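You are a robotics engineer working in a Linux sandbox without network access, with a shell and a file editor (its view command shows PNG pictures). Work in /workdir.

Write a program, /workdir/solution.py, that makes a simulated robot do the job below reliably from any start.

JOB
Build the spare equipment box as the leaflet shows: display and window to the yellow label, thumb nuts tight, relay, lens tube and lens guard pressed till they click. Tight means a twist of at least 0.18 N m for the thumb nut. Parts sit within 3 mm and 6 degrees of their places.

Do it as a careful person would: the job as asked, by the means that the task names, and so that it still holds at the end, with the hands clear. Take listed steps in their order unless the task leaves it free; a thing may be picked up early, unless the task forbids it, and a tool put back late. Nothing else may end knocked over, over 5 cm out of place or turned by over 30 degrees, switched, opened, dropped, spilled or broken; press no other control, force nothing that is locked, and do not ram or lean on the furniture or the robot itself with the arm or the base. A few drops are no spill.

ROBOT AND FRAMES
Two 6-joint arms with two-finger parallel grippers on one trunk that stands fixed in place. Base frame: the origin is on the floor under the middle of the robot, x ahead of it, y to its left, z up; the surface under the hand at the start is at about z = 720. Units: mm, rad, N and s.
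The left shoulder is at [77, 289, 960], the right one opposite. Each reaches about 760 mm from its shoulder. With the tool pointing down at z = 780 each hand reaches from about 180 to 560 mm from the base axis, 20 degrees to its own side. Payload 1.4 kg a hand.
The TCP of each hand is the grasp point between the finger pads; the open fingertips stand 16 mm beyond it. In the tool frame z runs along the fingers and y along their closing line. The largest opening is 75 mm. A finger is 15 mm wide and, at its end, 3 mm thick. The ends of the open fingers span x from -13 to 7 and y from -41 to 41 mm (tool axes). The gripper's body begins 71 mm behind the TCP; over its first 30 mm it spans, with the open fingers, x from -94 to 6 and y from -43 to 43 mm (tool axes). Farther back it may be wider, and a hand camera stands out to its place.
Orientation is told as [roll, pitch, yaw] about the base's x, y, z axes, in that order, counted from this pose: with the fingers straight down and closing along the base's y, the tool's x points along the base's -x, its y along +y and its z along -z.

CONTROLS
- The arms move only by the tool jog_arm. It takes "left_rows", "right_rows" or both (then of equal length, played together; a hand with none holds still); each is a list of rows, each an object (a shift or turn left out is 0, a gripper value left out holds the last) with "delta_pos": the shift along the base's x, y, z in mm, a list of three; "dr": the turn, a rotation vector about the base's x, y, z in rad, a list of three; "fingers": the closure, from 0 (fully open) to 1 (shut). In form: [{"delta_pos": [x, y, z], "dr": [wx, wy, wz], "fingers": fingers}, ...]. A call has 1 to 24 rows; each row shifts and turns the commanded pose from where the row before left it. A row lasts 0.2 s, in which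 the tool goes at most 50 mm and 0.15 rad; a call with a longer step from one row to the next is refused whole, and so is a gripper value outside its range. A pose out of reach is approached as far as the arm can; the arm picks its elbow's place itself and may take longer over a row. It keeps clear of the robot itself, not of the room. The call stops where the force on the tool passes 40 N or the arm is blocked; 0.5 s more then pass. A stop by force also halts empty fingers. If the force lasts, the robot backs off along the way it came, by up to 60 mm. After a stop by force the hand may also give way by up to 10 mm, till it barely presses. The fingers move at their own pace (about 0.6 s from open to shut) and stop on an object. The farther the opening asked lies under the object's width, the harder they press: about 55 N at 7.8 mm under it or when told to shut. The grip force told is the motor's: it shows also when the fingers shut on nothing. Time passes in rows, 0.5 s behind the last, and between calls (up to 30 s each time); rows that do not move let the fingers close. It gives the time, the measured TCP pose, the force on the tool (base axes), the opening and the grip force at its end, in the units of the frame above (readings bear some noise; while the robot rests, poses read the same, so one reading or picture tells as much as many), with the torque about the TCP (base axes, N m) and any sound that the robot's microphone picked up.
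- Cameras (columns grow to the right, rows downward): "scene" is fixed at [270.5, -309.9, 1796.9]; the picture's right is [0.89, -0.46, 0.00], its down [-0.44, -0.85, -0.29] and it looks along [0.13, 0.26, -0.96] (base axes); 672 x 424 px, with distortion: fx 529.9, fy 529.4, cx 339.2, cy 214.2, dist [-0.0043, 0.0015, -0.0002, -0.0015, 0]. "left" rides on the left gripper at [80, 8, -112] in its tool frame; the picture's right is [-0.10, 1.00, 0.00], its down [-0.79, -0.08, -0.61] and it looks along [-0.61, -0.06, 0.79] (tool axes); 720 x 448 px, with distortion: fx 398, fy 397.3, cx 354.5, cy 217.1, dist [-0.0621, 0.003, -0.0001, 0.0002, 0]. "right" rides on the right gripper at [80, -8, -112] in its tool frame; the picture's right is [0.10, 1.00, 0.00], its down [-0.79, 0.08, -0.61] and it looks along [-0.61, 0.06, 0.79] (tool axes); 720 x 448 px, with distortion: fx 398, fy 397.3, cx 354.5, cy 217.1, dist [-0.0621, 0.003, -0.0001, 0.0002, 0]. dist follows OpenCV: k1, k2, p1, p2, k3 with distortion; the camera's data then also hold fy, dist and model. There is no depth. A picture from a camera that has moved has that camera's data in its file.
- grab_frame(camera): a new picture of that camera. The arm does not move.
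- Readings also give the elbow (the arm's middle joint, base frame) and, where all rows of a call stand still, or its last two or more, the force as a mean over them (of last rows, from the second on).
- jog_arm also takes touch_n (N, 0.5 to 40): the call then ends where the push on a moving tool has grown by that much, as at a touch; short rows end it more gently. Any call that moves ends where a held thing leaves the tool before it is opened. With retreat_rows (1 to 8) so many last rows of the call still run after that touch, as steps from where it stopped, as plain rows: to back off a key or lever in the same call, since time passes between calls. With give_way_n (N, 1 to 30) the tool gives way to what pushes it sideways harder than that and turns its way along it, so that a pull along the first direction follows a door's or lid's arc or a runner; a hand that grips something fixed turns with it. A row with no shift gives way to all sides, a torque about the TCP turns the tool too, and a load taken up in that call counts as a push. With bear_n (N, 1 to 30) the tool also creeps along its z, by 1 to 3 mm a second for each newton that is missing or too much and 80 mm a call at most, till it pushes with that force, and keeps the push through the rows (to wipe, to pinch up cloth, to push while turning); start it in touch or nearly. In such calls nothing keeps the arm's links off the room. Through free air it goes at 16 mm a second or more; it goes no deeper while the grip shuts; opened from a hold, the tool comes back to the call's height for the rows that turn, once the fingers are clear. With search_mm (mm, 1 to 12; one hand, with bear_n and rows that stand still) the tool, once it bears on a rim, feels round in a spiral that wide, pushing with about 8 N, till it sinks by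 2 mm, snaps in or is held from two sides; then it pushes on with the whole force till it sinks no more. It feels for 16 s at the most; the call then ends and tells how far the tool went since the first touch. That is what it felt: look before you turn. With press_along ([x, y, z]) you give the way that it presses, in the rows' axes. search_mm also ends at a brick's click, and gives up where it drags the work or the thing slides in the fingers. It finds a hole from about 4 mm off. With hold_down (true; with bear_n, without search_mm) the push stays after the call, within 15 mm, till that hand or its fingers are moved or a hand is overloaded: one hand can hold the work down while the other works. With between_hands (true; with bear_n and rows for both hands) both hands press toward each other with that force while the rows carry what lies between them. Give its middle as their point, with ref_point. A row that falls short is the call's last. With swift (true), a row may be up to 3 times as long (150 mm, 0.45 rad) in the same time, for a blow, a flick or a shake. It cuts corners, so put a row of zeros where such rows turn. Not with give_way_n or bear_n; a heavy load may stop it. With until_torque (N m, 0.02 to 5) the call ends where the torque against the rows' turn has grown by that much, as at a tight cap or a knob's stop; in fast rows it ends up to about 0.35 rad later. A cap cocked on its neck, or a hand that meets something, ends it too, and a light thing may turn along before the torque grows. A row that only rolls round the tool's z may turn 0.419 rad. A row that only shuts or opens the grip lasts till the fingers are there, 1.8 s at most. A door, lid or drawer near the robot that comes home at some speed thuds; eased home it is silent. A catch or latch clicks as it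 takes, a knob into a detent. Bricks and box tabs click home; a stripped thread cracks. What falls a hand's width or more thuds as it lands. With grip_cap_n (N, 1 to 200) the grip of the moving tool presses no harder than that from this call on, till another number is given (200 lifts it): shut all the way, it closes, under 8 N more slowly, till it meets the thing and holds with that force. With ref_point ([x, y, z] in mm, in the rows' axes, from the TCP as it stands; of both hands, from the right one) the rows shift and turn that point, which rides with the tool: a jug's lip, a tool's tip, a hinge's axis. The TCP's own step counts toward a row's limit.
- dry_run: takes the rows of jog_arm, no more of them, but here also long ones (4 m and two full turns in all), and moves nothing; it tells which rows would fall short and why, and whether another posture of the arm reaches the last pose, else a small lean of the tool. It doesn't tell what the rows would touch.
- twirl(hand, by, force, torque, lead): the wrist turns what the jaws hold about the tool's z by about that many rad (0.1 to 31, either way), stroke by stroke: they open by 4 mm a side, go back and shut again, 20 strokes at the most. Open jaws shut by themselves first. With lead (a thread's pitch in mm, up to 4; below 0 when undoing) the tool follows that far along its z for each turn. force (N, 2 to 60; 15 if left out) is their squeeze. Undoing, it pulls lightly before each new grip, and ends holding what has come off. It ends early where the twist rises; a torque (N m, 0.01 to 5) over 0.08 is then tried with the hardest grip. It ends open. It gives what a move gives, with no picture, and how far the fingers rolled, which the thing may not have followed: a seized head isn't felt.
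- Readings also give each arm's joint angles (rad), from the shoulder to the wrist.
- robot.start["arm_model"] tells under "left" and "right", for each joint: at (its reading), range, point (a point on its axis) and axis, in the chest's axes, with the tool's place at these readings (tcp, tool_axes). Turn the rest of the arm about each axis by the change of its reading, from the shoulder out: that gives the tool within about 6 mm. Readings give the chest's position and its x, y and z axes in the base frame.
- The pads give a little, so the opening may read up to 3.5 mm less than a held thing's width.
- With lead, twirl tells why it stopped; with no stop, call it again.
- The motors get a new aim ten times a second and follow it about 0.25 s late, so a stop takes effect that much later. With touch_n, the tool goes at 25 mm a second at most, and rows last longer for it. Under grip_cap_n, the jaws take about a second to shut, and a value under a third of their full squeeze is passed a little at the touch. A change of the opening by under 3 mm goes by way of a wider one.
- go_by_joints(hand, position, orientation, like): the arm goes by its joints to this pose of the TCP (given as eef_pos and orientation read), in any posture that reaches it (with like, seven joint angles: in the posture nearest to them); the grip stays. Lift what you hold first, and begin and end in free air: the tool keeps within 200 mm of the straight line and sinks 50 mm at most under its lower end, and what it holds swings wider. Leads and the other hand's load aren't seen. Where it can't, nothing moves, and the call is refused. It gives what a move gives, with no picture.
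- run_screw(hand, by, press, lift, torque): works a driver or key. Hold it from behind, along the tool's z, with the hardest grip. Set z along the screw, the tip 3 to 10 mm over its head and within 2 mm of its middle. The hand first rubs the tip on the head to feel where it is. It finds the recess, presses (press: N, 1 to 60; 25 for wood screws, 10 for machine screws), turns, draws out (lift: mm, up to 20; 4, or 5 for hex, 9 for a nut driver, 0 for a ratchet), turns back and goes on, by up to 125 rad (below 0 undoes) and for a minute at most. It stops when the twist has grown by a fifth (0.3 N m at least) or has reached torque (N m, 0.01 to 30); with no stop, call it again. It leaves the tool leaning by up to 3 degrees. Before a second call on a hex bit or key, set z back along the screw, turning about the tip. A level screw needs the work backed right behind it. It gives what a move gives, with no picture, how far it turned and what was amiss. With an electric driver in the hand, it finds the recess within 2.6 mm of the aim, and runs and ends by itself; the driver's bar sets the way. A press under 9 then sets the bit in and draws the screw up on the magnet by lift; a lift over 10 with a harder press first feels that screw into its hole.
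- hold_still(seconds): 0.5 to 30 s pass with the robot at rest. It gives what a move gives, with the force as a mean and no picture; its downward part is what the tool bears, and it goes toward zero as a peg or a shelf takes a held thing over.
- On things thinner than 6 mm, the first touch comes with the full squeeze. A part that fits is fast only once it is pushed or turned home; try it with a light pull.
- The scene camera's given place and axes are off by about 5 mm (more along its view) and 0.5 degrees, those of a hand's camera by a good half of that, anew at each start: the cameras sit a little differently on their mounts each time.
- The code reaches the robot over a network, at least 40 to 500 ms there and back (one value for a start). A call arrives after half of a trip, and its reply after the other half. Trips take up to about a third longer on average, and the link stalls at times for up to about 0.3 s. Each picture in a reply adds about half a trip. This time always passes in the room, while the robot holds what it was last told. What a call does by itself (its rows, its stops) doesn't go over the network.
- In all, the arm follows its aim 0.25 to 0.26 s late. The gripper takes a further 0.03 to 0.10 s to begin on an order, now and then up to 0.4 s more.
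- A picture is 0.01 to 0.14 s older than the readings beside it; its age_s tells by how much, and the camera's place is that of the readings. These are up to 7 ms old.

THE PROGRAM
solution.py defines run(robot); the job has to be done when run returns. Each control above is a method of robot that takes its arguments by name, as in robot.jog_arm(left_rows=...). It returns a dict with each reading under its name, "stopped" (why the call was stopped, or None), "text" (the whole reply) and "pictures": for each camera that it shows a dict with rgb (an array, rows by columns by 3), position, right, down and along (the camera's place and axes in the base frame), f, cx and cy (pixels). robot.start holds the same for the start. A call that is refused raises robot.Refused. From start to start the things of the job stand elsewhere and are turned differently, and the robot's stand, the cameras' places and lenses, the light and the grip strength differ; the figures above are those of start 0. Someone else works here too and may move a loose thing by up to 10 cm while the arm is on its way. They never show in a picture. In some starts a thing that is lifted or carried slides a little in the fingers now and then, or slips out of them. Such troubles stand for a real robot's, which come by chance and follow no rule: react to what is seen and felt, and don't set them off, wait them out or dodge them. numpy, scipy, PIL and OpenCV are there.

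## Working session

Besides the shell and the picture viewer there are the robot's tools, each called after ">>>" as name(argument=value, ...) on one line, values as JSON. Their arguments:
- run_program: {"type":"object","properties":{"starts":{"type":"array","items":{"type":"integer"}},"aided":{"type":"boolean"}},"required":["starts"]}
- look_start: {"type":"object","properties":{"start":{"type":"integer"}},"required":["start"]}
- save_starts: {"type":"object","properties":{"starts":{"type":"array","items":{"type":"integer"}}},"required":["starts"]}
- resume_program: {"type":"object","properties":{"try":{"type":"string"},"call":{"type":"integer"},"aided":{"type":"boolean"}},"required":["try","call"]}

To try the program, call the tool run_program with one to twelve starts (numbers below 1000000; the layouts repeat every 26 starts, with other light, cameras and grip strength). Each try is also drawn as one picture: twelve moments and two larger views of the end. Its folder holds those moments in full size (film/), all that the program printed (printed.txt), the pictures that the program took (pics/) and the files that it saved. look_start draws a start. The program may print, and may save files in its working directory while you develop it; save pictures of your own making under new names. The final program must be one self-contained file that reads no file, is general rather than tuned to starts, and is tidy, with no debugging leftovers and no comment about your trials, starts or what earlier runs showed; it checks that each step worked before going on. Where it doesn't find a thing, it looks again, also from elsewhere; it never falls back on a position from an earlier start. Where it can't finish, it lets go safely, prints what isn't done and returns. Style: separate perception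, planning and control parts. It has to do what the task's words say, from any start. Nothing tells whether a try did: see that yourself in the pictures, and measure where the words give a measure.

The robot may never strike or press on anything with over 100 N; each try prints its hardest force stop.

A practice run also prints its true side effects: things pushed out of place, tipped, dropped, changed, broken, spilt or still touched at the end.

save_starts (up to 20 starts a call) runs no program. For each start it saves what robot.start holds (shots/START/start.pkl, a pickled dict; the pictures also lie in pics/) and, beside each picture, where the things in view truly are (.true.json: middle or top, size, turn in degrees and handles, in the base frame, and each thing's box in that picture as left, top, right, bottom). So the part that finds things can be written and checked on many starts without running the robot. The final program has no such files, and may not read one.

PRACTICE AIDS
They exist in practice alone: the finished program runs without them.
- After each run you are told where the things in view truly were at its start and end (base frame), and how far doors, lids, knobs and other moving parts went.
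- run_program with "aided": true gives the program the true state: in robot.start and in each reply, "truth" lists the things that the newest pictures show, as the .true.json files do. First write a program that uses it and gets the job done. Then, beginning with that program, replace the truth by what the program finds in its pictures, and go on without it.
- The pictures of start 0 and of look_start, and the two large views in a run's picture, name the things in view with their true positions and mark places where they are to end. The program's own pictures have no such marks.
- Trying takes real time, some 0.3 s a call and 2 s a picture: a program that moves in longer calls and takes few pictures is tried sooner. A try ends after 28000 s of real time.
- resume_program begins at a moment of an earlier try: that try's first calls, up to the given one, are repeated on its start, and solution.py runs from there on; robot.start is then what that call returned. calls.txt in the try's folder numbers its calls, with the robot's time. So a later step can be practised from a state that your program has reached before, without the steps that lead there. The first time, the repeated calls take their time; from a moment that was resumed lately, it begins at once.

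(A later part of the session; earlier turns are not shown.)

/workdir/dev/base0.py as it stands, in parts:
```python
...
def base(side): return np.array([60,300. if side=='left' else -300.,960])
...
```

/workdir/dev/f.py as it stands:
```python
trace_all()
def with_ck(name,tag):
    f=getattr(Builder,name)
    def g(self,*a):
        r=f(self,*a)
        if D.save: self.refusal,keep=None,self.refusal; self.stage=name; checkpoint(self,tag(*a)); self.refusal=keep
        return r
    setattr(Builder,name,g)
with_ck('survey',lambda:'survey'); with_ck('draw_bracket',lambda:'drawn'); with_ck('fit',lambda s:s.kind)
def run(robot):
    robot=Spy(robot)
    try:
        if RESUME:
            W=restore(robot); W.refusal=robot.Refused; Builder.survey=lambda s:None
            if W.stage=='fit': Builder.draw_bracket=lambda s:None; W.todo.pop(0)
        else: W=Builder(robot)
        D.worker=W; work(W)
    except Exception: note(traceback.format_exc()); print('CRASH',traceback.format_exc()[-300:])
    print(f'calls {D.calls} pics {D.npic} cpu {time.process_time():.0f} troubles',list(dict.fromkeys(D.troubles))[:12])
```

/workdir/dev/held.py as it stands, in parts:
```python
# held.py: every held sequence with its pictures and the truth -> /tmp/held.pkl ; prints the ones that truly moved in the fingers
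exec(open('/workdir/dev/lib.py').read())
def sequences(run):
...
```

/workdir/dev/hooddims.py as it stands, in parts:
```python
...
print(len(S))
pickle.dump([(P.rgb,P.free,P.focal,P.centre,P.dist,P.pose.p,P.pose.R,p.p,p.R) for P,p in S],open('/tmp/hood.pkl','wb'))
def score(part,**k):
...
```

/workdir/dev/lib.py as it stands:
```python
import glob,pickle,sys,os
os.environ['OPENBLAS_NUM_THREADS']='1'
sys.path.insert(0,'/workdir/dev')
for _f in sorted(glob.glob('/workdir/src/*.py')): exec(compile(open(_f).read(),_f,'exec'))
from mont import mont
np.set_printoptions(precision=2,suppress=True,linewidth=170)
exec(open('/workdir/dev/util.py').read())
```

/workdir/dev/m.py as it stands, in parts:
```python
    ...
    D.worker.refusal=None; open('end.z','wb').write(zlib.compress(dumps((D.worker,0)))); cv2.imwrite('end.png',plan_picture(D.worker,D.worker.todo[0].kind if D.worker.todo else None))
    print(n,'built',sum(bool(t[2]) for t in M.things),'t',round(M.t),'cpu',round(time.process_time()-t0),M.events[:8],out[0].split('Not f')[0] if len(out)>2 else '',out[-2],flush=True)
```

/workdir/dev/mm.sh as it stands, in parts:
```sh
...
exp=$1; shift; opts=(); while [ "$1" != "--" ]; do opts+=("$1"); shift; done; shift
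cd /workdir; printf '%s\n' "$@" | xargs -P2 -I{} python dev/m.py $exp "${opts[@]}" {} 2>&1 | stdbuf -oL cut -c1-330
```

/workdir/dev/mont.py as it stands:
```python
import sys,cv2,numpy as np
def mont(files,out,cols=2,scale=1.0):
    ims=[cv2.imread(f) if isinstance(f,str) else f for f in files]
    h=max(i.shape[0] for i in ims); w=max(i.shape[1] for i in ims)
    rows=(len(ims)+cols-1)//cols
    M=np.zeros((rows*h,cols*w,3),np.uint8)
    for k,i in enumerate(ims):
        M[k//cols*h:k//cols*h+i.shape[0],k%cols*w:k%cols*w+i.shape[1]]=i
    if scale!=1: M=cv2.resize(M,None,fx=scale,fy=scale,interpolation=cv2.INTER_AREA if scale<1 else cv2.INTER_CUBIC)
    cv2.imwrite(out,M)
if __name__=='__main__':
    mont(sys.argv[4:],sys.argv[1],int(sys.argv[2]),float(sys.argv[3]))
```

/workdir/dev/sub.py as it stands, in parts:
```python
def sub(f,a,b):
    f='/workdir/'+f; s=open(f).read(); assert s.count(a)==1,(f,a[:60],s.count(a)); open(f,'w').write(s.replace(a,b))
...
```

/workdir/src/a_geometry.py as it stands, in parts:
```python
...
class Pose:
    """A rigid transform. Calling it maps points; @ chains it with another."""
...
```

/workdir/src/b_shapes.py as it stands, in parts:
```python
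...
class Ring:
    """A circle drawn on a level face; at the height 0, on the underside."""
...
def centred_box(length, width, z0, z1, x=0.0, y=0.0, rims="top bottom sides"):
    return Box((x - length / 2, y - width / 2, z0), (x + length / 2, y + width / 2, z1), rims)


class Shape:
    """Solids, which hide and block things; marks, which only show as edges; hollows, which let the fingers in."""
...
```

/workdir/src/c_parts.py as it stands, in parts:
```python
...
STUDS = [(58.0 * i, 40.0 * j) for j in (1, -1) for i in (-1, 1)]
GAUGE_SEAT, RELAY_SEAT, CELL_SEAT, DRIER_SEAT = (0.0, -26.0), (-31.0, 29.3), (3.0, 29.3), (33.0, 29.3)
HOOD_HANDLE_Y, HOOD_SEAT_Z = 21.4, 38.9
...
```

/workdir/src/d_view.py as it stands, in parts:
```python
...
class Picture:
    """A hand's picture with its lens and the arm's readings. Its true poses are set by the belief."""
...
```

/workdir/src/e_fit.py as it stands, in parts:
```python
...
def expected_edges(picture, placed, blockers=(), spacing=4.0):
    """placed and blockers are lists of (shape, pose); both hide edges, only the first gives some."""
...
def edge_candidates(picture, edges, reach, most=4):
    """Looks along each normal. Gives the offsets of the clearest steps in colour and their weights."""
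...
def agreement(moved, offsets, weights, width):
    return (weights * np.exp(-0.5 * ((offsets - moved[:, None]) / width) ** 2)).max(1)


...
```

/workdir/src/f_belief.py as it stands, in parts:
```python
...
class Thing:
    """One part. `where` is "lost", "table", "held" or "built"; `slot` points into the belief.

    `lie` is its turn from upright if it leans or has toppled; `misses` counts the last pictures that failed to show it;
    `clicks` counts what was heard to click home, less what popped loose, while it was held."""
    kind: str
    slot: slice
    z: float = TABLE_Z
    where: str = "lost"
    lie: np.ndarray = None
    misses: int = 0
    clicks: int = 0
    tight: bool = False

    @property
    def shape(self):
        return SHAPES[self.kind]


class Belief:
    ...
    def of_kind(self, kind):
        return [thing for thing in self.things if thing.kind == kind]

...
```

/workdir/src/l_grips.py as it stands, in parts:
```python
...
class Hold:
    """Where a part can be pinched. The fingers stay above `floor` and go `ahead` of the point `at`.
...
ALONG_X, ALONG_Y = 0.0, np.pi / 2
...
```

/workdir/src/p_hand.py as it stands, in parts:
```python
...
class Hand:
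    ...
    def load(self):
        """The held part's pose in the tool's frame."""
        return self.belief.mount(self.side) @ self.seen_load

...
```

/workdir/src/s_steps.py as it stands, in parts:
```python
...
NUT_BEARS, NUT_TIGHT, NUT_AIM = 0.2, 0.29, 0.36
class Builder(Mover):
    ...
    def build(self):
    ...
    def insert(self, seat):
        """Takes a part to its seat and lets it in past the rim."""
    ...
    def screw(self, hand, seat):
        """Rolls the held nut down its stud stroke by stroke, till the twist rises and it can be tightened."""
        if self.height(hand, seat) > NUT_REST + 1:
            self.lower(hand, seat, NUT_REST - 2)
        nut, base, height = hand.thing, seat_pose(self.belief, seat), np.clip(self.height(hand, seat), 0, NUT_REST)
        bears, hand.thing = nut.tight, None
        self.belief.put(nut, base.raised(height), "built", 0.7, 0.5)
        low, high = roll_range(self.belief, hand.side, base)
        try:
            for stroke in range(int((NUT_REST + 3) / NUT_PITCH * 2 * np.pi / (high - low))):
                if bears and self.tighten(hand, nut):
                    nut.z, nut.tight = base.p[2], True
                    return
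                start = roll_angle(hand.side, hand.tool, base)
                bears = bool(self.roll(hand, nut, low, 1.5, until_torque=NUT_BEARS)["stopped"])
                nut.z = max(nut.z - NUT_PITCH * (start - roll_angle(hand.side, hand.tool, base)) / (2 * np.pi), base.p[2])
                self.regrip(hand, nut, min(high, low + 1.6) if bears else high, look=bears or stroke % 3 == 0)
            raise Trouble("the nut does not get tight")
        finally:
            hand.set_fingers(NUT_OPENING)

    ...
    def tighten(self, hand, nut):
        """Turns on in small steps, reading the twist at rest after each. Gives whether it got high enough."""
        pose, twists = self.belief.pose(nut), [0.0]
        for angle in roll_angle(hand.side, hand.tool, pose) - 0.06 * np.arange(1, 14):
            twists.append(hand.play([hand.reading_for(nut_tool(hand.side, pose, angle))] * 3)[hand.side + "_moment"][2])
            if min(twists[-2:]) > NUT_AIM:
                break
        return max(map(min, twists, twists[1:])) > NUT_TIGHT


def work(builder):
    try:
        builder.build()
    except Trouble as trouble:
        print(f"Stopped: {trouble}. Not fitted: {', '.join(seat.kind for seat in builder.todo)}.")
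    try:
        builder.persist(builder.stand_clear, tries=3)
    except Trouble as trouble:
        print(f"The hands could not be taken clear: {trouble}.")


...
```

View /tmp/a.png

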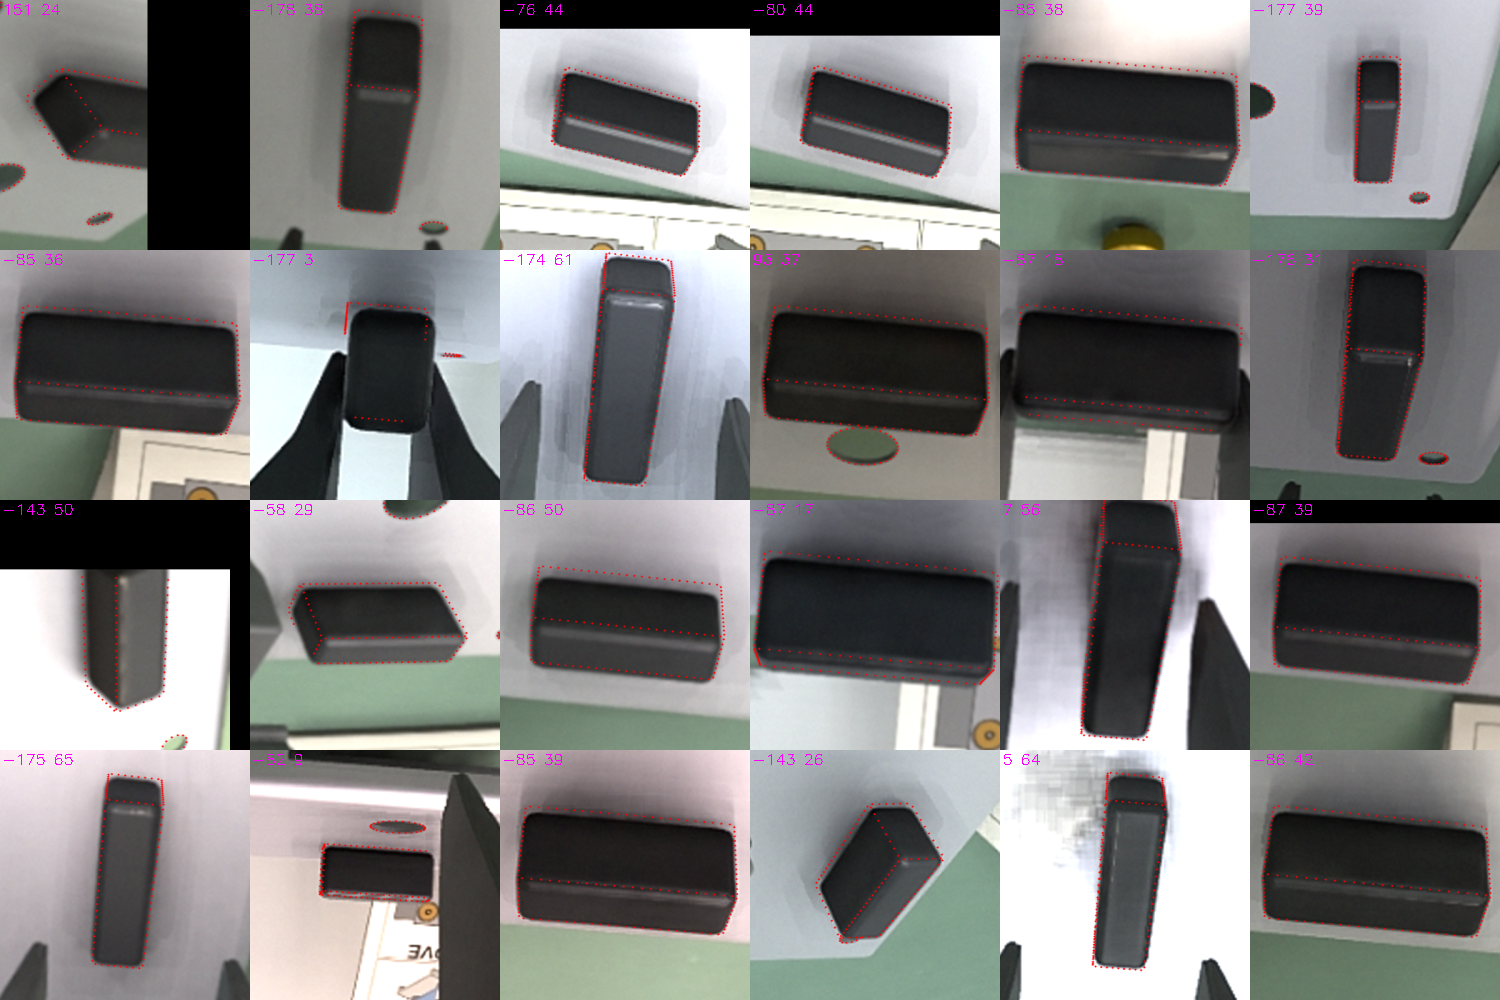

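```bash
cd /workdir; cat > /tmp/t.py <<'EOF'
exec(open('/workdir/dev/lib.py').read())
S=[]
for rgb,free,f,c,d,pp,pR,p,R in pickle.load(open('/tmp/hood.pkl','rb')):
    P=Picture.__new__(Picture); P.rgb,P.free,P.focal,P.centre,P.dist,P.pose=rgb,free,f,c,d,Pose(pp,pR); S.append((P,Pose(p,R)))
def hood(v):
    hl,y0,y1,hz,h0,L,W,Z,r,R=v
    return Shape([centred_box(L,W,0,Z,rims="top"),centred_box(hl,y1-y0,h0,hz,0,(y0+y1)/2)],[Ring(r,49.6,x,y) for x,y in STUDS]+[Ring(R,49.6,*GAUGE_SEAT)])
def score(v):
    sh=hood(v); tot=[]
    for P,p in S[::2]:
        e=expected_edges(P,[(sh,p)])
        if len(e)>10: o,w=edge_candidates(P,e,2.5); tot.append(agreement(np.zeros(len(e)),o,w,0.9).mean())
    return np.mean(tot)
print('old',score([43.6,14.1,28.7,66.9,49.6,147.2,112.3,49.6,3.9,9.2]))
v=np.array([42.3,12.5,25.5,68.5,50.8,147.2,112.3,49.6,3.9,9.2]); best=score(v)
for step in (0.5,0.2):
    moved=True
    while moved:
        moved=False
        for i,s in itertools.product(range(len(v)),(-step,step)):
            w=v.copy(); w[i]+=s; sc=score(w)
            if sc>best: v,best,moved=w,sc,True
    print(v,best)
EOF
time python /tmp/t.py; grep -n "HOOD_HANDLE_Y\|\"hood\"" src/*.py | cut -c1-220
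```

```text
old 0.598271355546034
[ 42.3  12.5  25.5  68.5  50.8 147.2 112.3  49.6   3.9   9.2] 0.7019355088222619
[ 42.5  12.7  25.3  68.5  50.8 147.2 112.3  49.6   3.9   9.2] 0.7054810311825259
src/c_parts.py:24:HOOD_HANDLE_Y, HOOD_SEAT_Z = 21.4, 38.9
src/c_parts.py:44:    "hood": Shape([centred_box(147.2, 112.3, 0, 49.6, rims="top"), centred_box(43.6, 14.6, 49.6, 66.9, 0, HOOD_HANDLE_Y)],
src/c_parts.py:53:        "gauge": [TOP_X, TOP_Y, TOP_Y.T, TOP_DOWN], "plate": [], "hood": [], "bracket": []}
src/f_belief.py:6:          "sleeve": 4, "hood": 1, "nut": 4, "guard": 1}
src/g_detect.py:32:    "hood": [("grey white", 10, 49.6, "top", (40, 0)), ("grey white", 10, 49.6, "top", (-40, 0)),
src/g_detect.py:33:             ("black charcoal", 3, 66.9, "top", (0, HOOD_HANDLE_Y))],
src/g_detect.py:43:          "plate": "blue black", "hood": "grey white black charcoal"}
src/g_detect.py:45:FACES = {"bracket": 19.3, "hood": 49.6, "plate": 4.4, "gauge": 35.4}
src/g_detect.py:264:    yaws = np.arange(6) * np.pi / 6 if kind == "relay" else (0, np.pi) if kind in ("plate", "hood") else (0,)
src/l_grips.py:31:    "hood": [Hold(15, 53, ALONG_Y, (0.0, HOOD_HANDLE_Y)), Hold(44, 53, ALONG_X, (0.0, HOOD_HANDLE_Y), cost=0.5)],
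src/l_grips.py:35:ORIENTED = ("plate", "gauge", "hood")
src/m_drag.py:41:    points = pose([(x, y, 0) for x, y in [*STUDS, GAUGE_SEAT, (0, HOOD_HANDLE_Y), RELAY_SEAT]])[:, :2]
src/m_drag.py:84:    room = Room(clutter, {belief.of_kind("bracket")[0]: site, belief.of_kind("hood")[0]: site.raised(HOOD_SEAT_Z)})
src/n_leaflet.py:24:    [Seat("hood", "bracket", (0.0, 0.0, HOOD_SEAT_Z), 16.5)],
real	0m18.113s
user	0m17.892s
sys	0m0.200s
```

```bash
cd /workdir; python - <<'EOF'
import sys; sys.path.insert(0,'/workdir/dev')
from sub import *
sub('src/c_parts.py','= 21.4, 38.9','= 19.0, 38.9')
sub('src/c_parts.py','centred_box(43.6, 14.6, 49.6, 66.9, 0, HOOD_HANDLE_Y)','centred_box(42.6, 12.8, 50.8, 68.5, 0, HOOD_HANDLE_Y)')
sub('src/g_detect.py','3, 66.9, "top"','3, 68.5, "top"')
sub('src/l_grips.py','Hold(15, 53, ALONG_Y','Hold(14, 53, ALONG_Y')
sub('src/f_belief.py','''    tight: bool = False
''','''    twist: float = 0.0
''')
sub('src/f_belief.py','''while it was held."""''','''while it was held; `twist` is what a nut was tightened to."""''')
sub('src/s_steps.py','bears, hand.thing = nut.tight, None','bears, hand.thing = nut.twist > NUT_TIGHT, None')
sub('src/s_steps.py','nut.z, nut.tight = base.p[2], True','nut.z = base.p[2]')
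sub('src/s_steps.py','''        return max(map(min, twists, twists[1:])) > NUT_TIGHT
''','''        nut.twist = max(map(min, twists, twists[1:]))
        return nut.twist > NUT_TIGHT
''')
sub('src/s_steps.py','''        builder.build()
''','''        builder.build()
        twists = ", ".join(f"{nut.twist:.2f}" for nut in builder.belief.of_kind("nut"))
        print(f"The box is built. Relay, lens tube and lens guard clicked; the nuts were tightened to {twists} N m.")
''')
sub('dev/m.py',"out[0].split('Not f')[0] if len(out)>2 else ''","out[0].split('Not f')[0][:60] if 'Stopped' in out[0] else ''")
EOF
timeout 570 dev/mm.sh dev/f.py -b -1 -- 4 9 16 21 5 17
```

```text
9 built 13 t 558 cpu 42 [] Stopped: the sleeve is out of reach.  calls 294 pics 187 cpu 42 troubles ['293:the sleeve is out of reach']
4 built 20 t 1522 cpu 75 []  calls 672 pics 295 cpu 75 troubles []
16 built 20 t 1473 cpu 69 []  calls 640 pics 275 cpu 69 troubles []
21 built 20 t 1567 cpu 67 []  calls 670 pics 287 cpu 67 troubles []
17 built 4 t 270 cpu 24 [] Stopped: the plate is out of reach.  calls 141 pics 80 cpu 24 troubles ['140:the plate is out of reach']
5 built 20 t 1567 cpu 68 []  calls 685 pics 299 cpu 68 troubles []
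```

```bash
cd /workdir; ls; ls /tmp/mock/17; tail -60 /tmp/mock/17/log.txt | cut -c1-250; cat dev/mm.sh
```

```text
dev
pics
runs
shots
solution.py
src
start0
view
end.png
end.z
log.txt
[105 189s]    ~ jog_a r 19 [  66.6 -263.9  101.3]  at [347.7, -226.8, 864.1] F [0, 0, 0] M [0, 0, 0] op 18.7  
[105 189s]  enter right Seat(damper (-58.0, -40.0, 20.0))
[106 191s]     ~ jog_a r 9 [ -0.7  -0.3 -18.9]  at [346.4, -228.1, 845.0] F [0, 0, 0] M [0, 0, 0] op 18.7  
[107 194s]     ~ jog_a r 12 [  0.2   0.4 -10.8]  at [346.5, -227.8, 835.6] F [0, 0, 0] M [0, 0, 0] op 18.7  
[107 194s]   sink right Seat(damper (-58.0, -40.0, 20.0))
[108 198s]      ~ jog_a r 13 [ -0.3   0.2 -67.6] {'touch_n': np.int64(15)} at [346.2, -227.4, 767.1] F [0, 0, 0] M [0, 0, 0] op 18.7  
[109 199s]      ~ jog_a r 4 [-0.   0.  -9.9]  at [345.6, -227.1, 760.7] F [0, 0, 0] M [0, 0, 0] op 18.7  
[109 199s]    -> True
[109 199s]  push_home right Seat(damper (-58.0, -40.0, 20.0))
[110 200s]     ~ jog_a r 2 [0. 0. 0.]  at [345.6, -227.1, 760.7] F [0, 0, 0] M [0, 0, 0] op 30.0  
[111 203s]    ~ jog_a r 9 [-0.5 -0.3 95.5]  at [345.3, -227.7, 853.9] F [0, 0, 0] M [0, 0, 0] op 30.0  
[112 204s]   ~ jog_a r 1 [-0.2 -0.1 11. ]  at [345.2, -227.5, 863.2] F [0, 0, 0] M [0, 0, 0] op 30.0  
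[112 204s] fit Seat(damper (58.0, -40.0, 20.0))
[112 204s]  bring Seat(damper (58.0, -40.0, 20.0))
[112 204s]   pick damper#2 G(left w20 t41 h-10 o40 c2.2 at[688. 189. 740.] )
[112 204s]    park right
[113 207s]       ~ jog_a r 15 [-127.  -262.1  117.6]  at [218.9, -489.3, 981.0] F [0, 0, 0] M [0, 0, 0] op 30.0  
[114 213s]      ~ jog_a l 24 [ 452.9 -307.2  -60.2]  at [667.7, 191.2, 922.0] F [0, 0, 0] M [0, 0, 0] op 40.0  
[115 214s]      ~ jog_a l 5 [  20.2   -4.2 -134.4]  at [688.9, 186.4, 787.2] F [0, 0, 0] M [0, 0, 0] op 40.0  
[116 216s]      ~ jog_a l 3 [ -0.3  -0.4 -29.7]  at [687.9, 185.9, 757.5] F [0, 0, 0] M [0, 0, 0] op 40.0  
[117 217s]      ~ jog_a l 2 [  0.3  -0.1 -15. ]  at [688.0, 185.4, 742.8] F [0, 0, 0] M [0, 0, 0] op 40.0  
[118 218s]      ~ jog_a l 2 [0. 0. 0.]  at [688.0, 185.4, 742.8] F [0, 0, 0] M [0, 0, 0] op 18.7  
[119 219s]      ~ jog_a l 2 [-0.2 -0.  20. ]  at [688.0, 185.3, 762.0] F [0, 0, 0] M [0, 0, 0] op 18.7  
[119 219s]   put_down M(damper#2 G(left w20 t41 h-10 o40 c2.2 at[688. 189. 740.] ) -> P([434. -68. 720.] y-19) h-30)
[119 219s]    park right
[120 224s]      ~ jog_a l 22 [-260.  -252.3    1.4]  at [428.1, -66.4, 764.0] F [0, 0, 0] M [0, 0, 0] op 18.7  
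[121 225s]      ~ jog_a l 2 [ -0.1  -0.5 -17.1]  at [427.5, -66.5, 747.6] F [0, 0, 0] M [0, 0, 0] op 18.7  
[122 226s]      ~ jog_a l 2 [ 0.3 -0.5 -5. ]  at [428.1, -67.1, 743.8] F [0, 0, 0] M [0, 0, 0] op 18.7  
[123 227s]      ~ jog_a l 2 [0. 0. 0.]  at [428.1, -67.1, 743.8] F [0, 0, 0] M [0, 0, 0] op 30.0  
[124 229s]      ~ jog_a l 3 [ 0.1  0.4 26.5]  at [428.3, -67.2, 768.9] F [0, 0, 0] M [0, 0, 0] op 30.0  
[124 229s]   -> M(damper#2 G(right w20 t0 h32 o40 c0.0 at[435. -68. 740.] ) -> P([ 456.9 -259.2  740. ] y-17) h6)
[124 229s]  pick damper#2 G(right w20 t0 h32 o40 c0.0 at[435. -68. 740.] )
[124 229s]   park left
[125 234s]      ~ jog_a l 24 [-80.  511.6 189.5]  at [348.2, 444.4, 957.9] F [0, 0, 0] M [0, 0, 0] op 30.0  
[126 237s]      ~ jog_a l 10 [-133.    49.5   22.7]  at [215.1, 494.0, 981.0] F [0, 0, 0] M [0, 0, 0] op 30.0  
[127 242s]     ~ jog_a r 24 [ 214.1  417.  -177. ]  at [433.0, -72.3, 804.0] F [0, 0, 0] M [0, 0, 0] op 40.0  
[128 243s]     ~ jog_a r 1 [  3.2   2.2 -17.1]  at [435.4, -70.5, 787.6] F [0, 0, 0] M [0, 0, 0] op 40.0  
[129 245s]     ~ jog_a r 3 [  0.3   0.4 -30.3]  at [436.0, -69.6, 757.7] F [0, 0, 0] M [0, 0, 0] op 40.0  
[130 246s]     ~ jog_a r 2 [ -0.1  -0.1 -15.5]  at [436.4, -70.0, 742.1] F [0, 0, 0] M [0, 0, 0] op 40.0  
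[131 247s]     ~ jog_a r 2 [0. 0. 0.]  at [436.4, -70.0, 742.1] F [0, 0, 0] M [0, 0, 0] op 18.7  
[132 248s]     ~ jog_a r 2 [ 0.2 -0.2 20. ]  at [436.5, -70.2, 762.1] F [0, 0, 0] M [0, 0, 0] op 18.7  
[132 248s]  park left
[133 251s]    ~ jog_a r 14 [  21.7 -189.6  102.4]  at [457.4, -260.1, 864.2] F [0, 0, 0] M [0, 0, 0] op 18.7  
[133 251s]  enter right Seat(damper (58.0, -40.0, 20.0))
[134 254s]     ~ jog_a r 9 [  0.4   0.3 -18.8]  at [458.9, -259.2, 844.3] F [0, 0, 0] M [0, 0, 0] op 18.7  
[135 257s]     ~ jog_a r 12 [ -0.5  -0.3 -10.3]  at [457.7, -259.8, 835.0] F [0, 0, 0] M [0, 0, 0] op 18.7  
[135 257s]   sink right Seat(damper (58.0, -40.0, 20.0))
[136 260s]      ~ jog_a r 12 [ -0.2   0.2 -67.9] {'touch_n': np.int64(15)} at [457.4, -259.8, 767.0] F [0, 0, 0] M [0, 0, 0] op 18.7  
[137 262s]      ~ jog_a r 4 [ -0.   0. -10.]  at [457.0, -260.3, 760.7] F [0, 0, 0] M [0, 0, 0] op 18.7  
[137 262s]    -> True
[137 262s]  push_home right Seat(damper (58.0, -40.0, 20.0))
[138 263s]     ~ jog_a r 2 [0. 0. 0.]  at [457.0, -260.3, 760.7] F [0, 0, 0] M [0, 0, 0] op 30.0  
[139 265s]    ~ jog_a r 9 [-0.6 -1.  95.9]  at [457.3, -261.3, 852.7] F [0, 0, 0] M [0, 0, 0] op 30.0  
[140 266s]   ~ jog_a r 2 [ 0.1 -0.3 11.8]  at [457.5, -261.4, 865.6] F [0, 0, 0] M [0, 0, 0] op 30.0  
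[140 266s] fit Seat(plate (0.0, 0.0, 35.0))
[140 266s]  bring Seat(plate (0.0, 0.0, 35.0))
[140 266s]   TROUBLE the plate is out of reach
[140 266s] park left
[140 266s] park right
[141 270s]    ~ jog_a r 16 [-239.1 -228.3  116.1]  at [218.2, -489.6, 980.9] F [0, 0, 0] M [0, 0, 0] op 30.0  
#!/bin/bash
# mm.sh exp opts -- starts : two mock processes
exp=$1; shift; opts=(); while [ "$1" != "--" ]; do opts+=("$1"); shift; done; shift
cd /workdir; printf '%s\n' "$@" | xargs -P2 -I{} python dev/m.py $exp "${opts[@]}" {} 2>&1 | stdbuf -oL cut -c1-330
```

```bash
cd /workdir; cat src/r_builder.py src/s_steps.py
```

```text
# ======================================================================================
# Control: taking and leaving parts
# ======================================================================================

class Mover(Watcher):
    """Takes parts and puts them elsewhere on the table."""

    def reach_for(self, thing, grip):
        """Brings the open fingers round a part, looking on the way."""
        hand = self.hands[grip.side]
        self.travel(hand, lifted(self.belief, hand.side, grip.tool, grip.tool.p[2] + grip.clear + 30) or grip.tool.raised(grip.clear), grip.opening)
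        pictures = [self.confirm(hand, thing)]
        hand.move(followed(grip, self.belief.pose(thing)).raised(grip.clear))
        pictures.append(self.confirm(hand, thing))
        pose = self.belief.pose(thing)
        if shows_foot(pictures, thing.kind, pose, self.belief.placed(self.belief.standing([thing]))):
            self.belief.put(thing, end_for_end(thing.kind, pose))
            raise Trouble(f"the {thing.kind} stands on its head")
        hand.move(followed(grip, pose))
        return hand

    def grasp(self, thing, grip):
        """Shuts the fingers on a part and learns how it sits in them."""
        hand = self.reach_for(thing, grip)
        self.look(hand)
        hand.set_fingers(0)
        if abs(hand.opening - grip.hold.width + 1) > 4:
            hand.set_fingers(grip.opening)
            thing.misses = DOUBTED
            raise Trouble(f"the fingers missed the {thing.kind}")
        self.belief.loosen([thing], 1.5, 1.5)
        picture, _ = self.look(hand)
        hand.thing, hand.seen_load, hand.held_width = thing, picture.pose.inv() @ self.belief.pose(thing), hand.opening
        hand.grip, thing.where = grip, "held"
        return hand

    def pick(self, thing, grip):
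        hand = self.grasp(thing, grip)
        thing.clicks = min(thing.clicks, 0)
        hand.rise(20)
        return hand

    def let_go(self, hand, pose, where, opening):
        """Opens the fingers; the part is then taken to be at this pose."""
        thing, hand.thing = hand.thing, None
        self.belief.put(thing, pose, where, *((0.7, 0.5) if where == "built" else (2.0, 1.5)))
        hand.set_fingers(opening)

    def put_down(self, move):
        hand, had_fallen = self.hands[move.pick.side], move.thing.lie is not None
        self.travel(hand, landing(self.belief, self.room(), move, hand.load).raised(20))
        self.look(hand)
        tool = landing(self.belief, self.room(), move, hand.load)
        hand.move(tool.raised(3))
        hand.move(tool.raised(-1.5), SLOW)
        self.let_go(hand, Pose((*hand.carried.p[:2], move.pose.p[2]), move.pose.R), "table", move.place.opening)
        hand.rise(move.place.clear + 11)
        score, count = self.look(hand)[1].get(move.thing, (0, 0))
        if had_fallen or (score < 0.4 and count > 8):
            self.seek(move.thing, 60.0)
        for thing in self.belief.things:
            if had_fallen and thing.where == "lost":
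                thing.misses = DOUBTED

    def carry(self, move):
        """Takes a part to another spot on the table; or, if parts are in the way there, one of those."""
        for other in in_the_way(self.room(move.thing), move):
            return self.clear_away(other, [move.pose(move.thing.shape.corners * 1.3)], [move.thing])
        self.pick(move.thing, move.pick)
        self.put_down(move)

    def set_aside(self, hand):
        """Puts what a hand holds down on a free spot, the way it was taken up."""
        self.put_down(return_move(self.belief, self.room(), hand.thing, hand.grip))

    def make_way(self, thing, picks, reserved=(), busy=()):
        """Clears away a part that keeps the fingers from this one."""
        for grip in picks:
            if grip.blockers and can_be_freed(grip) and grip.blockers.isdisjoint(busy):
                return self.clear_away(min(grip.blockers, key=lambda other: other.shape.radius), reserved, (*busy, thing))
        raise Trouble(f"the {thing.kind} is out of reach")

    def clear_away(self, thing, reserved=(), busy=()):
        room = self.room(thing)
        picks = picks_for(self.belief, room, thing)
        move = table_move(self.belief, room, thing, picks, reserved=reserved)
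        if move:
            self.carry(move)
        else:
            self.make_way(thing, picks, reserved, busy)

    def draw_bracket(self):
        """Pulls the bracket by a stud to where the hands reach it well, once the way and the place are clear."""
        bracket = self.one("bracket")
        for _ in range(12):
            self.find_strays()
            drag = plan_drag(self.belief, self.room(bracket), bracket)
            poses = drag.poses if drag else [self.belief.pose(bracket)]
            blockers = hemmed_in(self.belief, self.clutter, poses[-1]) | (drag.blockers if drag else set())
            for thing in sorted(blockers, key=lambda other: self.belief.pose(other).p[0]):
                self.clear_away(thing, swept(poses))
            if not drag:
                return
            if not blockers:
                self.pull(bracket, drag)

    def pull(self, bracket, drag):
        hand = self.reach_for(bracket, drag.grips[0])
        bracket.misses = DOUBTED
        hand.set_fingers(0, grip_cap_n=18)
        try:
            readings = [hand.command]
            for grip in drag.grips[1:]:
                goal = hand.reading_for(grip.tool)
                readings += [between(readings[-1], goal, share) for share in (0.5, 1)]
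            if not hand.play(eased(hand.side, readings))["stopped"]:
                behind = np.clip((readings[-1].p - hand.read.p) * (1, 1, 0), -25, 25)
                hand.play([hand.command.shifted(behind * share) for share in (0.25, 0.5, 0.75, 1)])
            hand.move(hand.tool, SLOW)
        finally:
            hand.set_fingers(drag.grips[-1].opening, grip_cap_n=200)
        stud = np.array([*drag.grips[0].hold.at, 0])
        pose = min(drag.poses, key=lambda pose: norm(pose(stud) - hand.tool(PINCH)))
        self.belief.put(bracket, pose.shifted((hand.tool(PINCH) - pose(stud)) * (1, 1, 0)))
        bracket.misses = DOUBTED
        hand.rise(90)
        self.seek(bracket, 50)


# ======================================================================================
# Control: the steps of the job
# ======================================================================================

SEATED = 2.5
# Readings of the twist on a nut, which hold the wrist's friction: where it begins to bear, enough, aimed at.
NUT_BEARS, NUT_TIGHT, NUT_AIM = 0.2, 0.29, 0.36


class Builder(Mover):
    """Fits the parts in the leaflet's order and checks each of them."""

    def __init__(self, robot):
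        super().__init__(robot)
        self.refusal, self.todo = robot.Refused, [seat for step in LEAFLET for seat in step]

    def build(self):
        self.persist(self.survey)
        self.persist(self.draw_bracket)
        while self.todo:
            self.persist(self.fit, self.todo[0])
            done = self.todo.pop(0)
            if done.finish == "screw" and self.todo[0].finish != "screw":
                for seat in LEAFLET[-2]:
                    self.persist(self.fit, seat)

    def persist(self, step, *arguments, tries=7):
        """Runs a step, and after a mishap frees the hands and runs it again."""
        for left in reversed(range(tries)):
            try:
                self.free_hands()
                return step(*arguments)
            except (Trouble, self.refusal) as trouble:
                if not left:
                    raise Trouble(str(trouble)) from trouble

    def free_hands(self):
        for hand in self.hands.values():
            hand.rise(hand.safe_level - hand.tool.p[2])
            if hand.thing:
                self.set_aside(hand)

    def stand_clear(self):
        self.free_hands()
        for hand in self.hands.values():
            self.park(hand)

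    def fit(self, seat):
        """Puts a part on its seat, or takes hold of the one that is there, and makes it fast."""
        self.find_strays()
        thing = occupant(self.belief, seat)
        hand = self.retake(thing, seat) if thing else self.insert(seat)
        thing = hand.thing
        if seat.finish == "screw":
            self.screw(hand, seat)
        else:
            self.push_home(hand, seat)
        hand.rise(max(seat.entry, hand.grip.clear) + 10)
        self.check_seated(hand, thing, seat)

    def bring(self, seat):
        """Stands up and moves parts until one for this seat can be taken straight to it. Gives that move."""
        for _ in range(10):
            self.find_strays()
            self.need(seat.kind)
            pose = seat_pose(self.belief, seat)
            move, thing, picks = next_move(self.belief, self.room, seat, pose)
            if move and move.pose is pose:
                return move
            if move:
                self.carry(move)
            else:
                self.make_way(thing, picks)
        raise Trouble(f"the {seat.kind} can't be brought to its place")

    def retake(self, thing, seat):
        grips = seat_grips(self.belief, self.room(thing), thing, seat, self.belief.pose(thing), 25.0)
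        if not grips:
            raise Trouble(f"the {thing.kind} on its seat is out of reach")
        return self.grasp(thing, min(grips.values(), key=lambda grip: grip.cost))

    def insert(self, seat):
        """Takes a part to its seat and lets it in past the rim."""
        move = self.bring(seat)
        hand = self.pick(move.thing, move.pick)
        hand.grip.opening = move.place.opening
        pose = nearest_fit(seat.kind, move.pose, (move.place.tool @ hand.load).yaw)
        self.travel(hand, hand.tool_for(pose.raised(seat.entry + 22)))
        score, count = self.look(hand)[1].get(self.one("bracket"), (0, 0))
        if score < 0.2 and count > 25:
            self.one("bracket").misses = DOUBTED
            raise Trouble("the bracket is not where it was")
        self.enter(hand, seat)
        return hand

    def over(self, hand, seat, height):
        """The tool's pose with its load at this height over the seat."""
        return hand.tool_for(nearest_fit(seat.kind, seat_pose(self.belief, seat), hand.carried.yaw).raised(height))

    def height(self, hand, seat):
        return float(hand.carried.p[2] - seat_pose(self.belief, seat).p[2])

    def enter(self, hand, seat):
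        """Strokes down until the load is past the rim. Each stroke is rehearsed in the air first.

        If the first strokes fail, the later ones try a ring round the aim."""
        for attempt in range(10):
            aside = rot_z(2.4 * attempt) @ (1.2 * (attempt > 2), 0, 0)
            for depth in (0, 11):
                hand.stroke(hand.reading_for(self.over(hand, seat, seat.entry + 3).shifted(aside)), depth)
                self.look(hand)
            if self.height(hand, seat) < seat.entry - 2.5 and (seat.finish == "screw" or self.sink(hand, seat)):
                return
        raise Trouble(f"the {seat.kind} did not go in")

    def lower(self, hand, seat, height, pace=SLOW, **options):
        """Goes straight down to this height, keeping the level push that the arm has."""
        start = hand.tool
        first = hand.reading_for(start)
        push = (hand.command.p - first.p) * (1, 1, 0)
        hand.play([reading.shifted(push) for reading in hand.line(first, start.raised(height - self.height(hand, seat)), pace)], **options)

    def sink(self, hand, seat):
        """Lowers the load onto its seat. If it hangs on the way, lifts it out again and gives False."""
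        if self.height(hand, seat) > 10:
            self.lower(hand, seat, 6, (8.0, 0.02), touch_n=15)
        if self.height(hand, seat) < 13:
            self.lower(hand, seat, -4)
        self.belief.loosen(self.belief.assembly(), 0.7, 0.3)
        self.look(hand)
        if self.height(hand, seat) < (SEATED if seat.finish == "rest" else seat.entry - 2.5):
            return True
        hand.move(hand.tool.raised(seat.entry + 4 - self.height(hand, seat)))
        return False

    def push_home(self, hand, seat):
        """Presses a part that has to click until it has, and lets go of the load on its seat."""
        thing = hand.thing
        for force in (20, 26, 30) if seat.finish == "click" else ():
            if thing.clicks < 1:
                hand.press(force)
                self.belief.loosen(self.belief.assembly(), 0.7, 0.3)
                self.look(hand)
        if seat.finish == "rest" and self.height(hand, seat) > SEATED and not self.sink(hand, seat):
            self.enter(hand, seat)
        height = self.height(hand, seat)
        pose = nearest_fit(seat.kind, seat_pose(self.belief, seat), hand.carried.yaw)
        self.let_go(hand, pose.raised(height * (height > SEATED)), "built", hand.grip.opening)
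        if seat.finish == "click" and thing.clicks < 1:
            raise Trouble(f"the {thing.kind} did not click")

    def check_seated(self, hand, thing, seat):
        """Looks whether the part that was let go stands on its seat. Till then it counts as loose."""
        thing.where = "table"
        self.confirm(hand, thing)
        if occupant(self.belief, seat) is not thing:
            thing.misses = DOUBTED
            raise Trouble(f"the {thing.kind} is not on its seat")
        thing.where = "built"

    def screw(self, hand, seat):
        """Rolls the held nut down its stud stroke by stroke, till the twist rises and it can be tightened."""
        if self.height(hand, seat) > NUT_REST + 1:
            self.lower(hand, seat, NUT_REST - 2)
        nut, base, height = hand.thing, seat_pose(self.belief, seat), np.clip(self.height(hand, seat), 0, NUT_REST)
        bears, hand.thing = nut.twist > NUT_TIGHT, None
        self.belief.put(nut, base.raised(height), "built", 0.7, 0.5)
        low, high = roll_range(self.belief, hand.side, base)
        try:
            for stroke in range(int((NUT_REST + 3) / NUT_PITCH * 2 * np.pi / (high - low))):
                if bears and self.tighten(hand, nut):
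                    nut.z = base.p[2]
                    return
                start = roll_angle(hand.side, hand.tool, base)
                bears = bool(self.roll(hand, nut, low, 1.5, until_torque=NUT_BEARS)["stopped"])
                nut.z = max(nut.z - NUT_PITCH * (start - roll_angle(hand.side, hand.tool, base)) / (2 * np.pi), base.p[2])
                self.regrip(hand, nut, min(high, low + 1.6) if bears else high, look=bears or stroke % 3 == 0)
            raise Trouble("the nut does not get tight")
        finally:
            hand.set_fingers(NUT_OPENING)

    def roll(self, hand, nut, to, press=0.0, **options):
        """Rolls the hand round the nut to an angle from the arm's bearing."""
        pose = self.belief.pose(nut).raised(-press)
        start = roll_angle(hand.side, hand.tool, pose)
        angles = np.linspace(start, to, int(abs(to - start) / 0.14) + 2)[1:]
        return hand.play([hand.reading_for(nut_tool(hand.side, pose, angle)) for angle in angles], **options)

    def regrip(self, hand, nut, to, look):
        hand.set_fingers(NUT_OPENING)
        self.roll(hand, nut, to)
        if look:
            self.belief.loosen(self.belief.assembly(), 0.5, 0.3)
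            self.look(hand)
        hand.set_fingers(0)
        if abs(hand.opening - HOLDS["nut"][0].width + 1) > 4:
            nut.where, nut.misses = "table", DOUBTED
            raise Trouble("the fingers missed the nut")

    def tighten(self, hand, nut):
        """Turns on in small steps, reading the twist at rest after each. Gives whether it got high enough."""
        pose, twists = self.belief.pose(nut), [0.0]
        for angle in roll_angle(hand.side, hand.tool, pose) - 0.06 * np.arange(1, 14):
            twists.append(hand.play([hand.reading_for(nut_tool(hand.side, pose, angle))] * 3)[hand.side + "_moment"][2])
            if min(twists[-2:]) > NUT_AIM:
                break
        nut.twist = max(map(min, twists, twists[1:]))
        return nut.twist > NUT_TIGHT


def work(builder):
    try:
        builder.build()
        twists = ", ".join(f"{nut.twist:.2f}" for nut in builder.belief.of_kind("nut"))
        print(f"The box is built. Relay, lens tube and lens guard clicked; the nuts were tightened to {twists} N m.")
    except Trouble as trouble:
        print(f"Stopped: {trouble}. Not fitted: {', '.join(seat.kind for seat in builder.todo)}.")
    try:
        builder.persist(builder.stand_clear, tries=3)
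    except Trouble as trouble:
        print(f"The hands could not be taken clear: {trouble}.")


def run(robot):
    work(Builder(robot))
```

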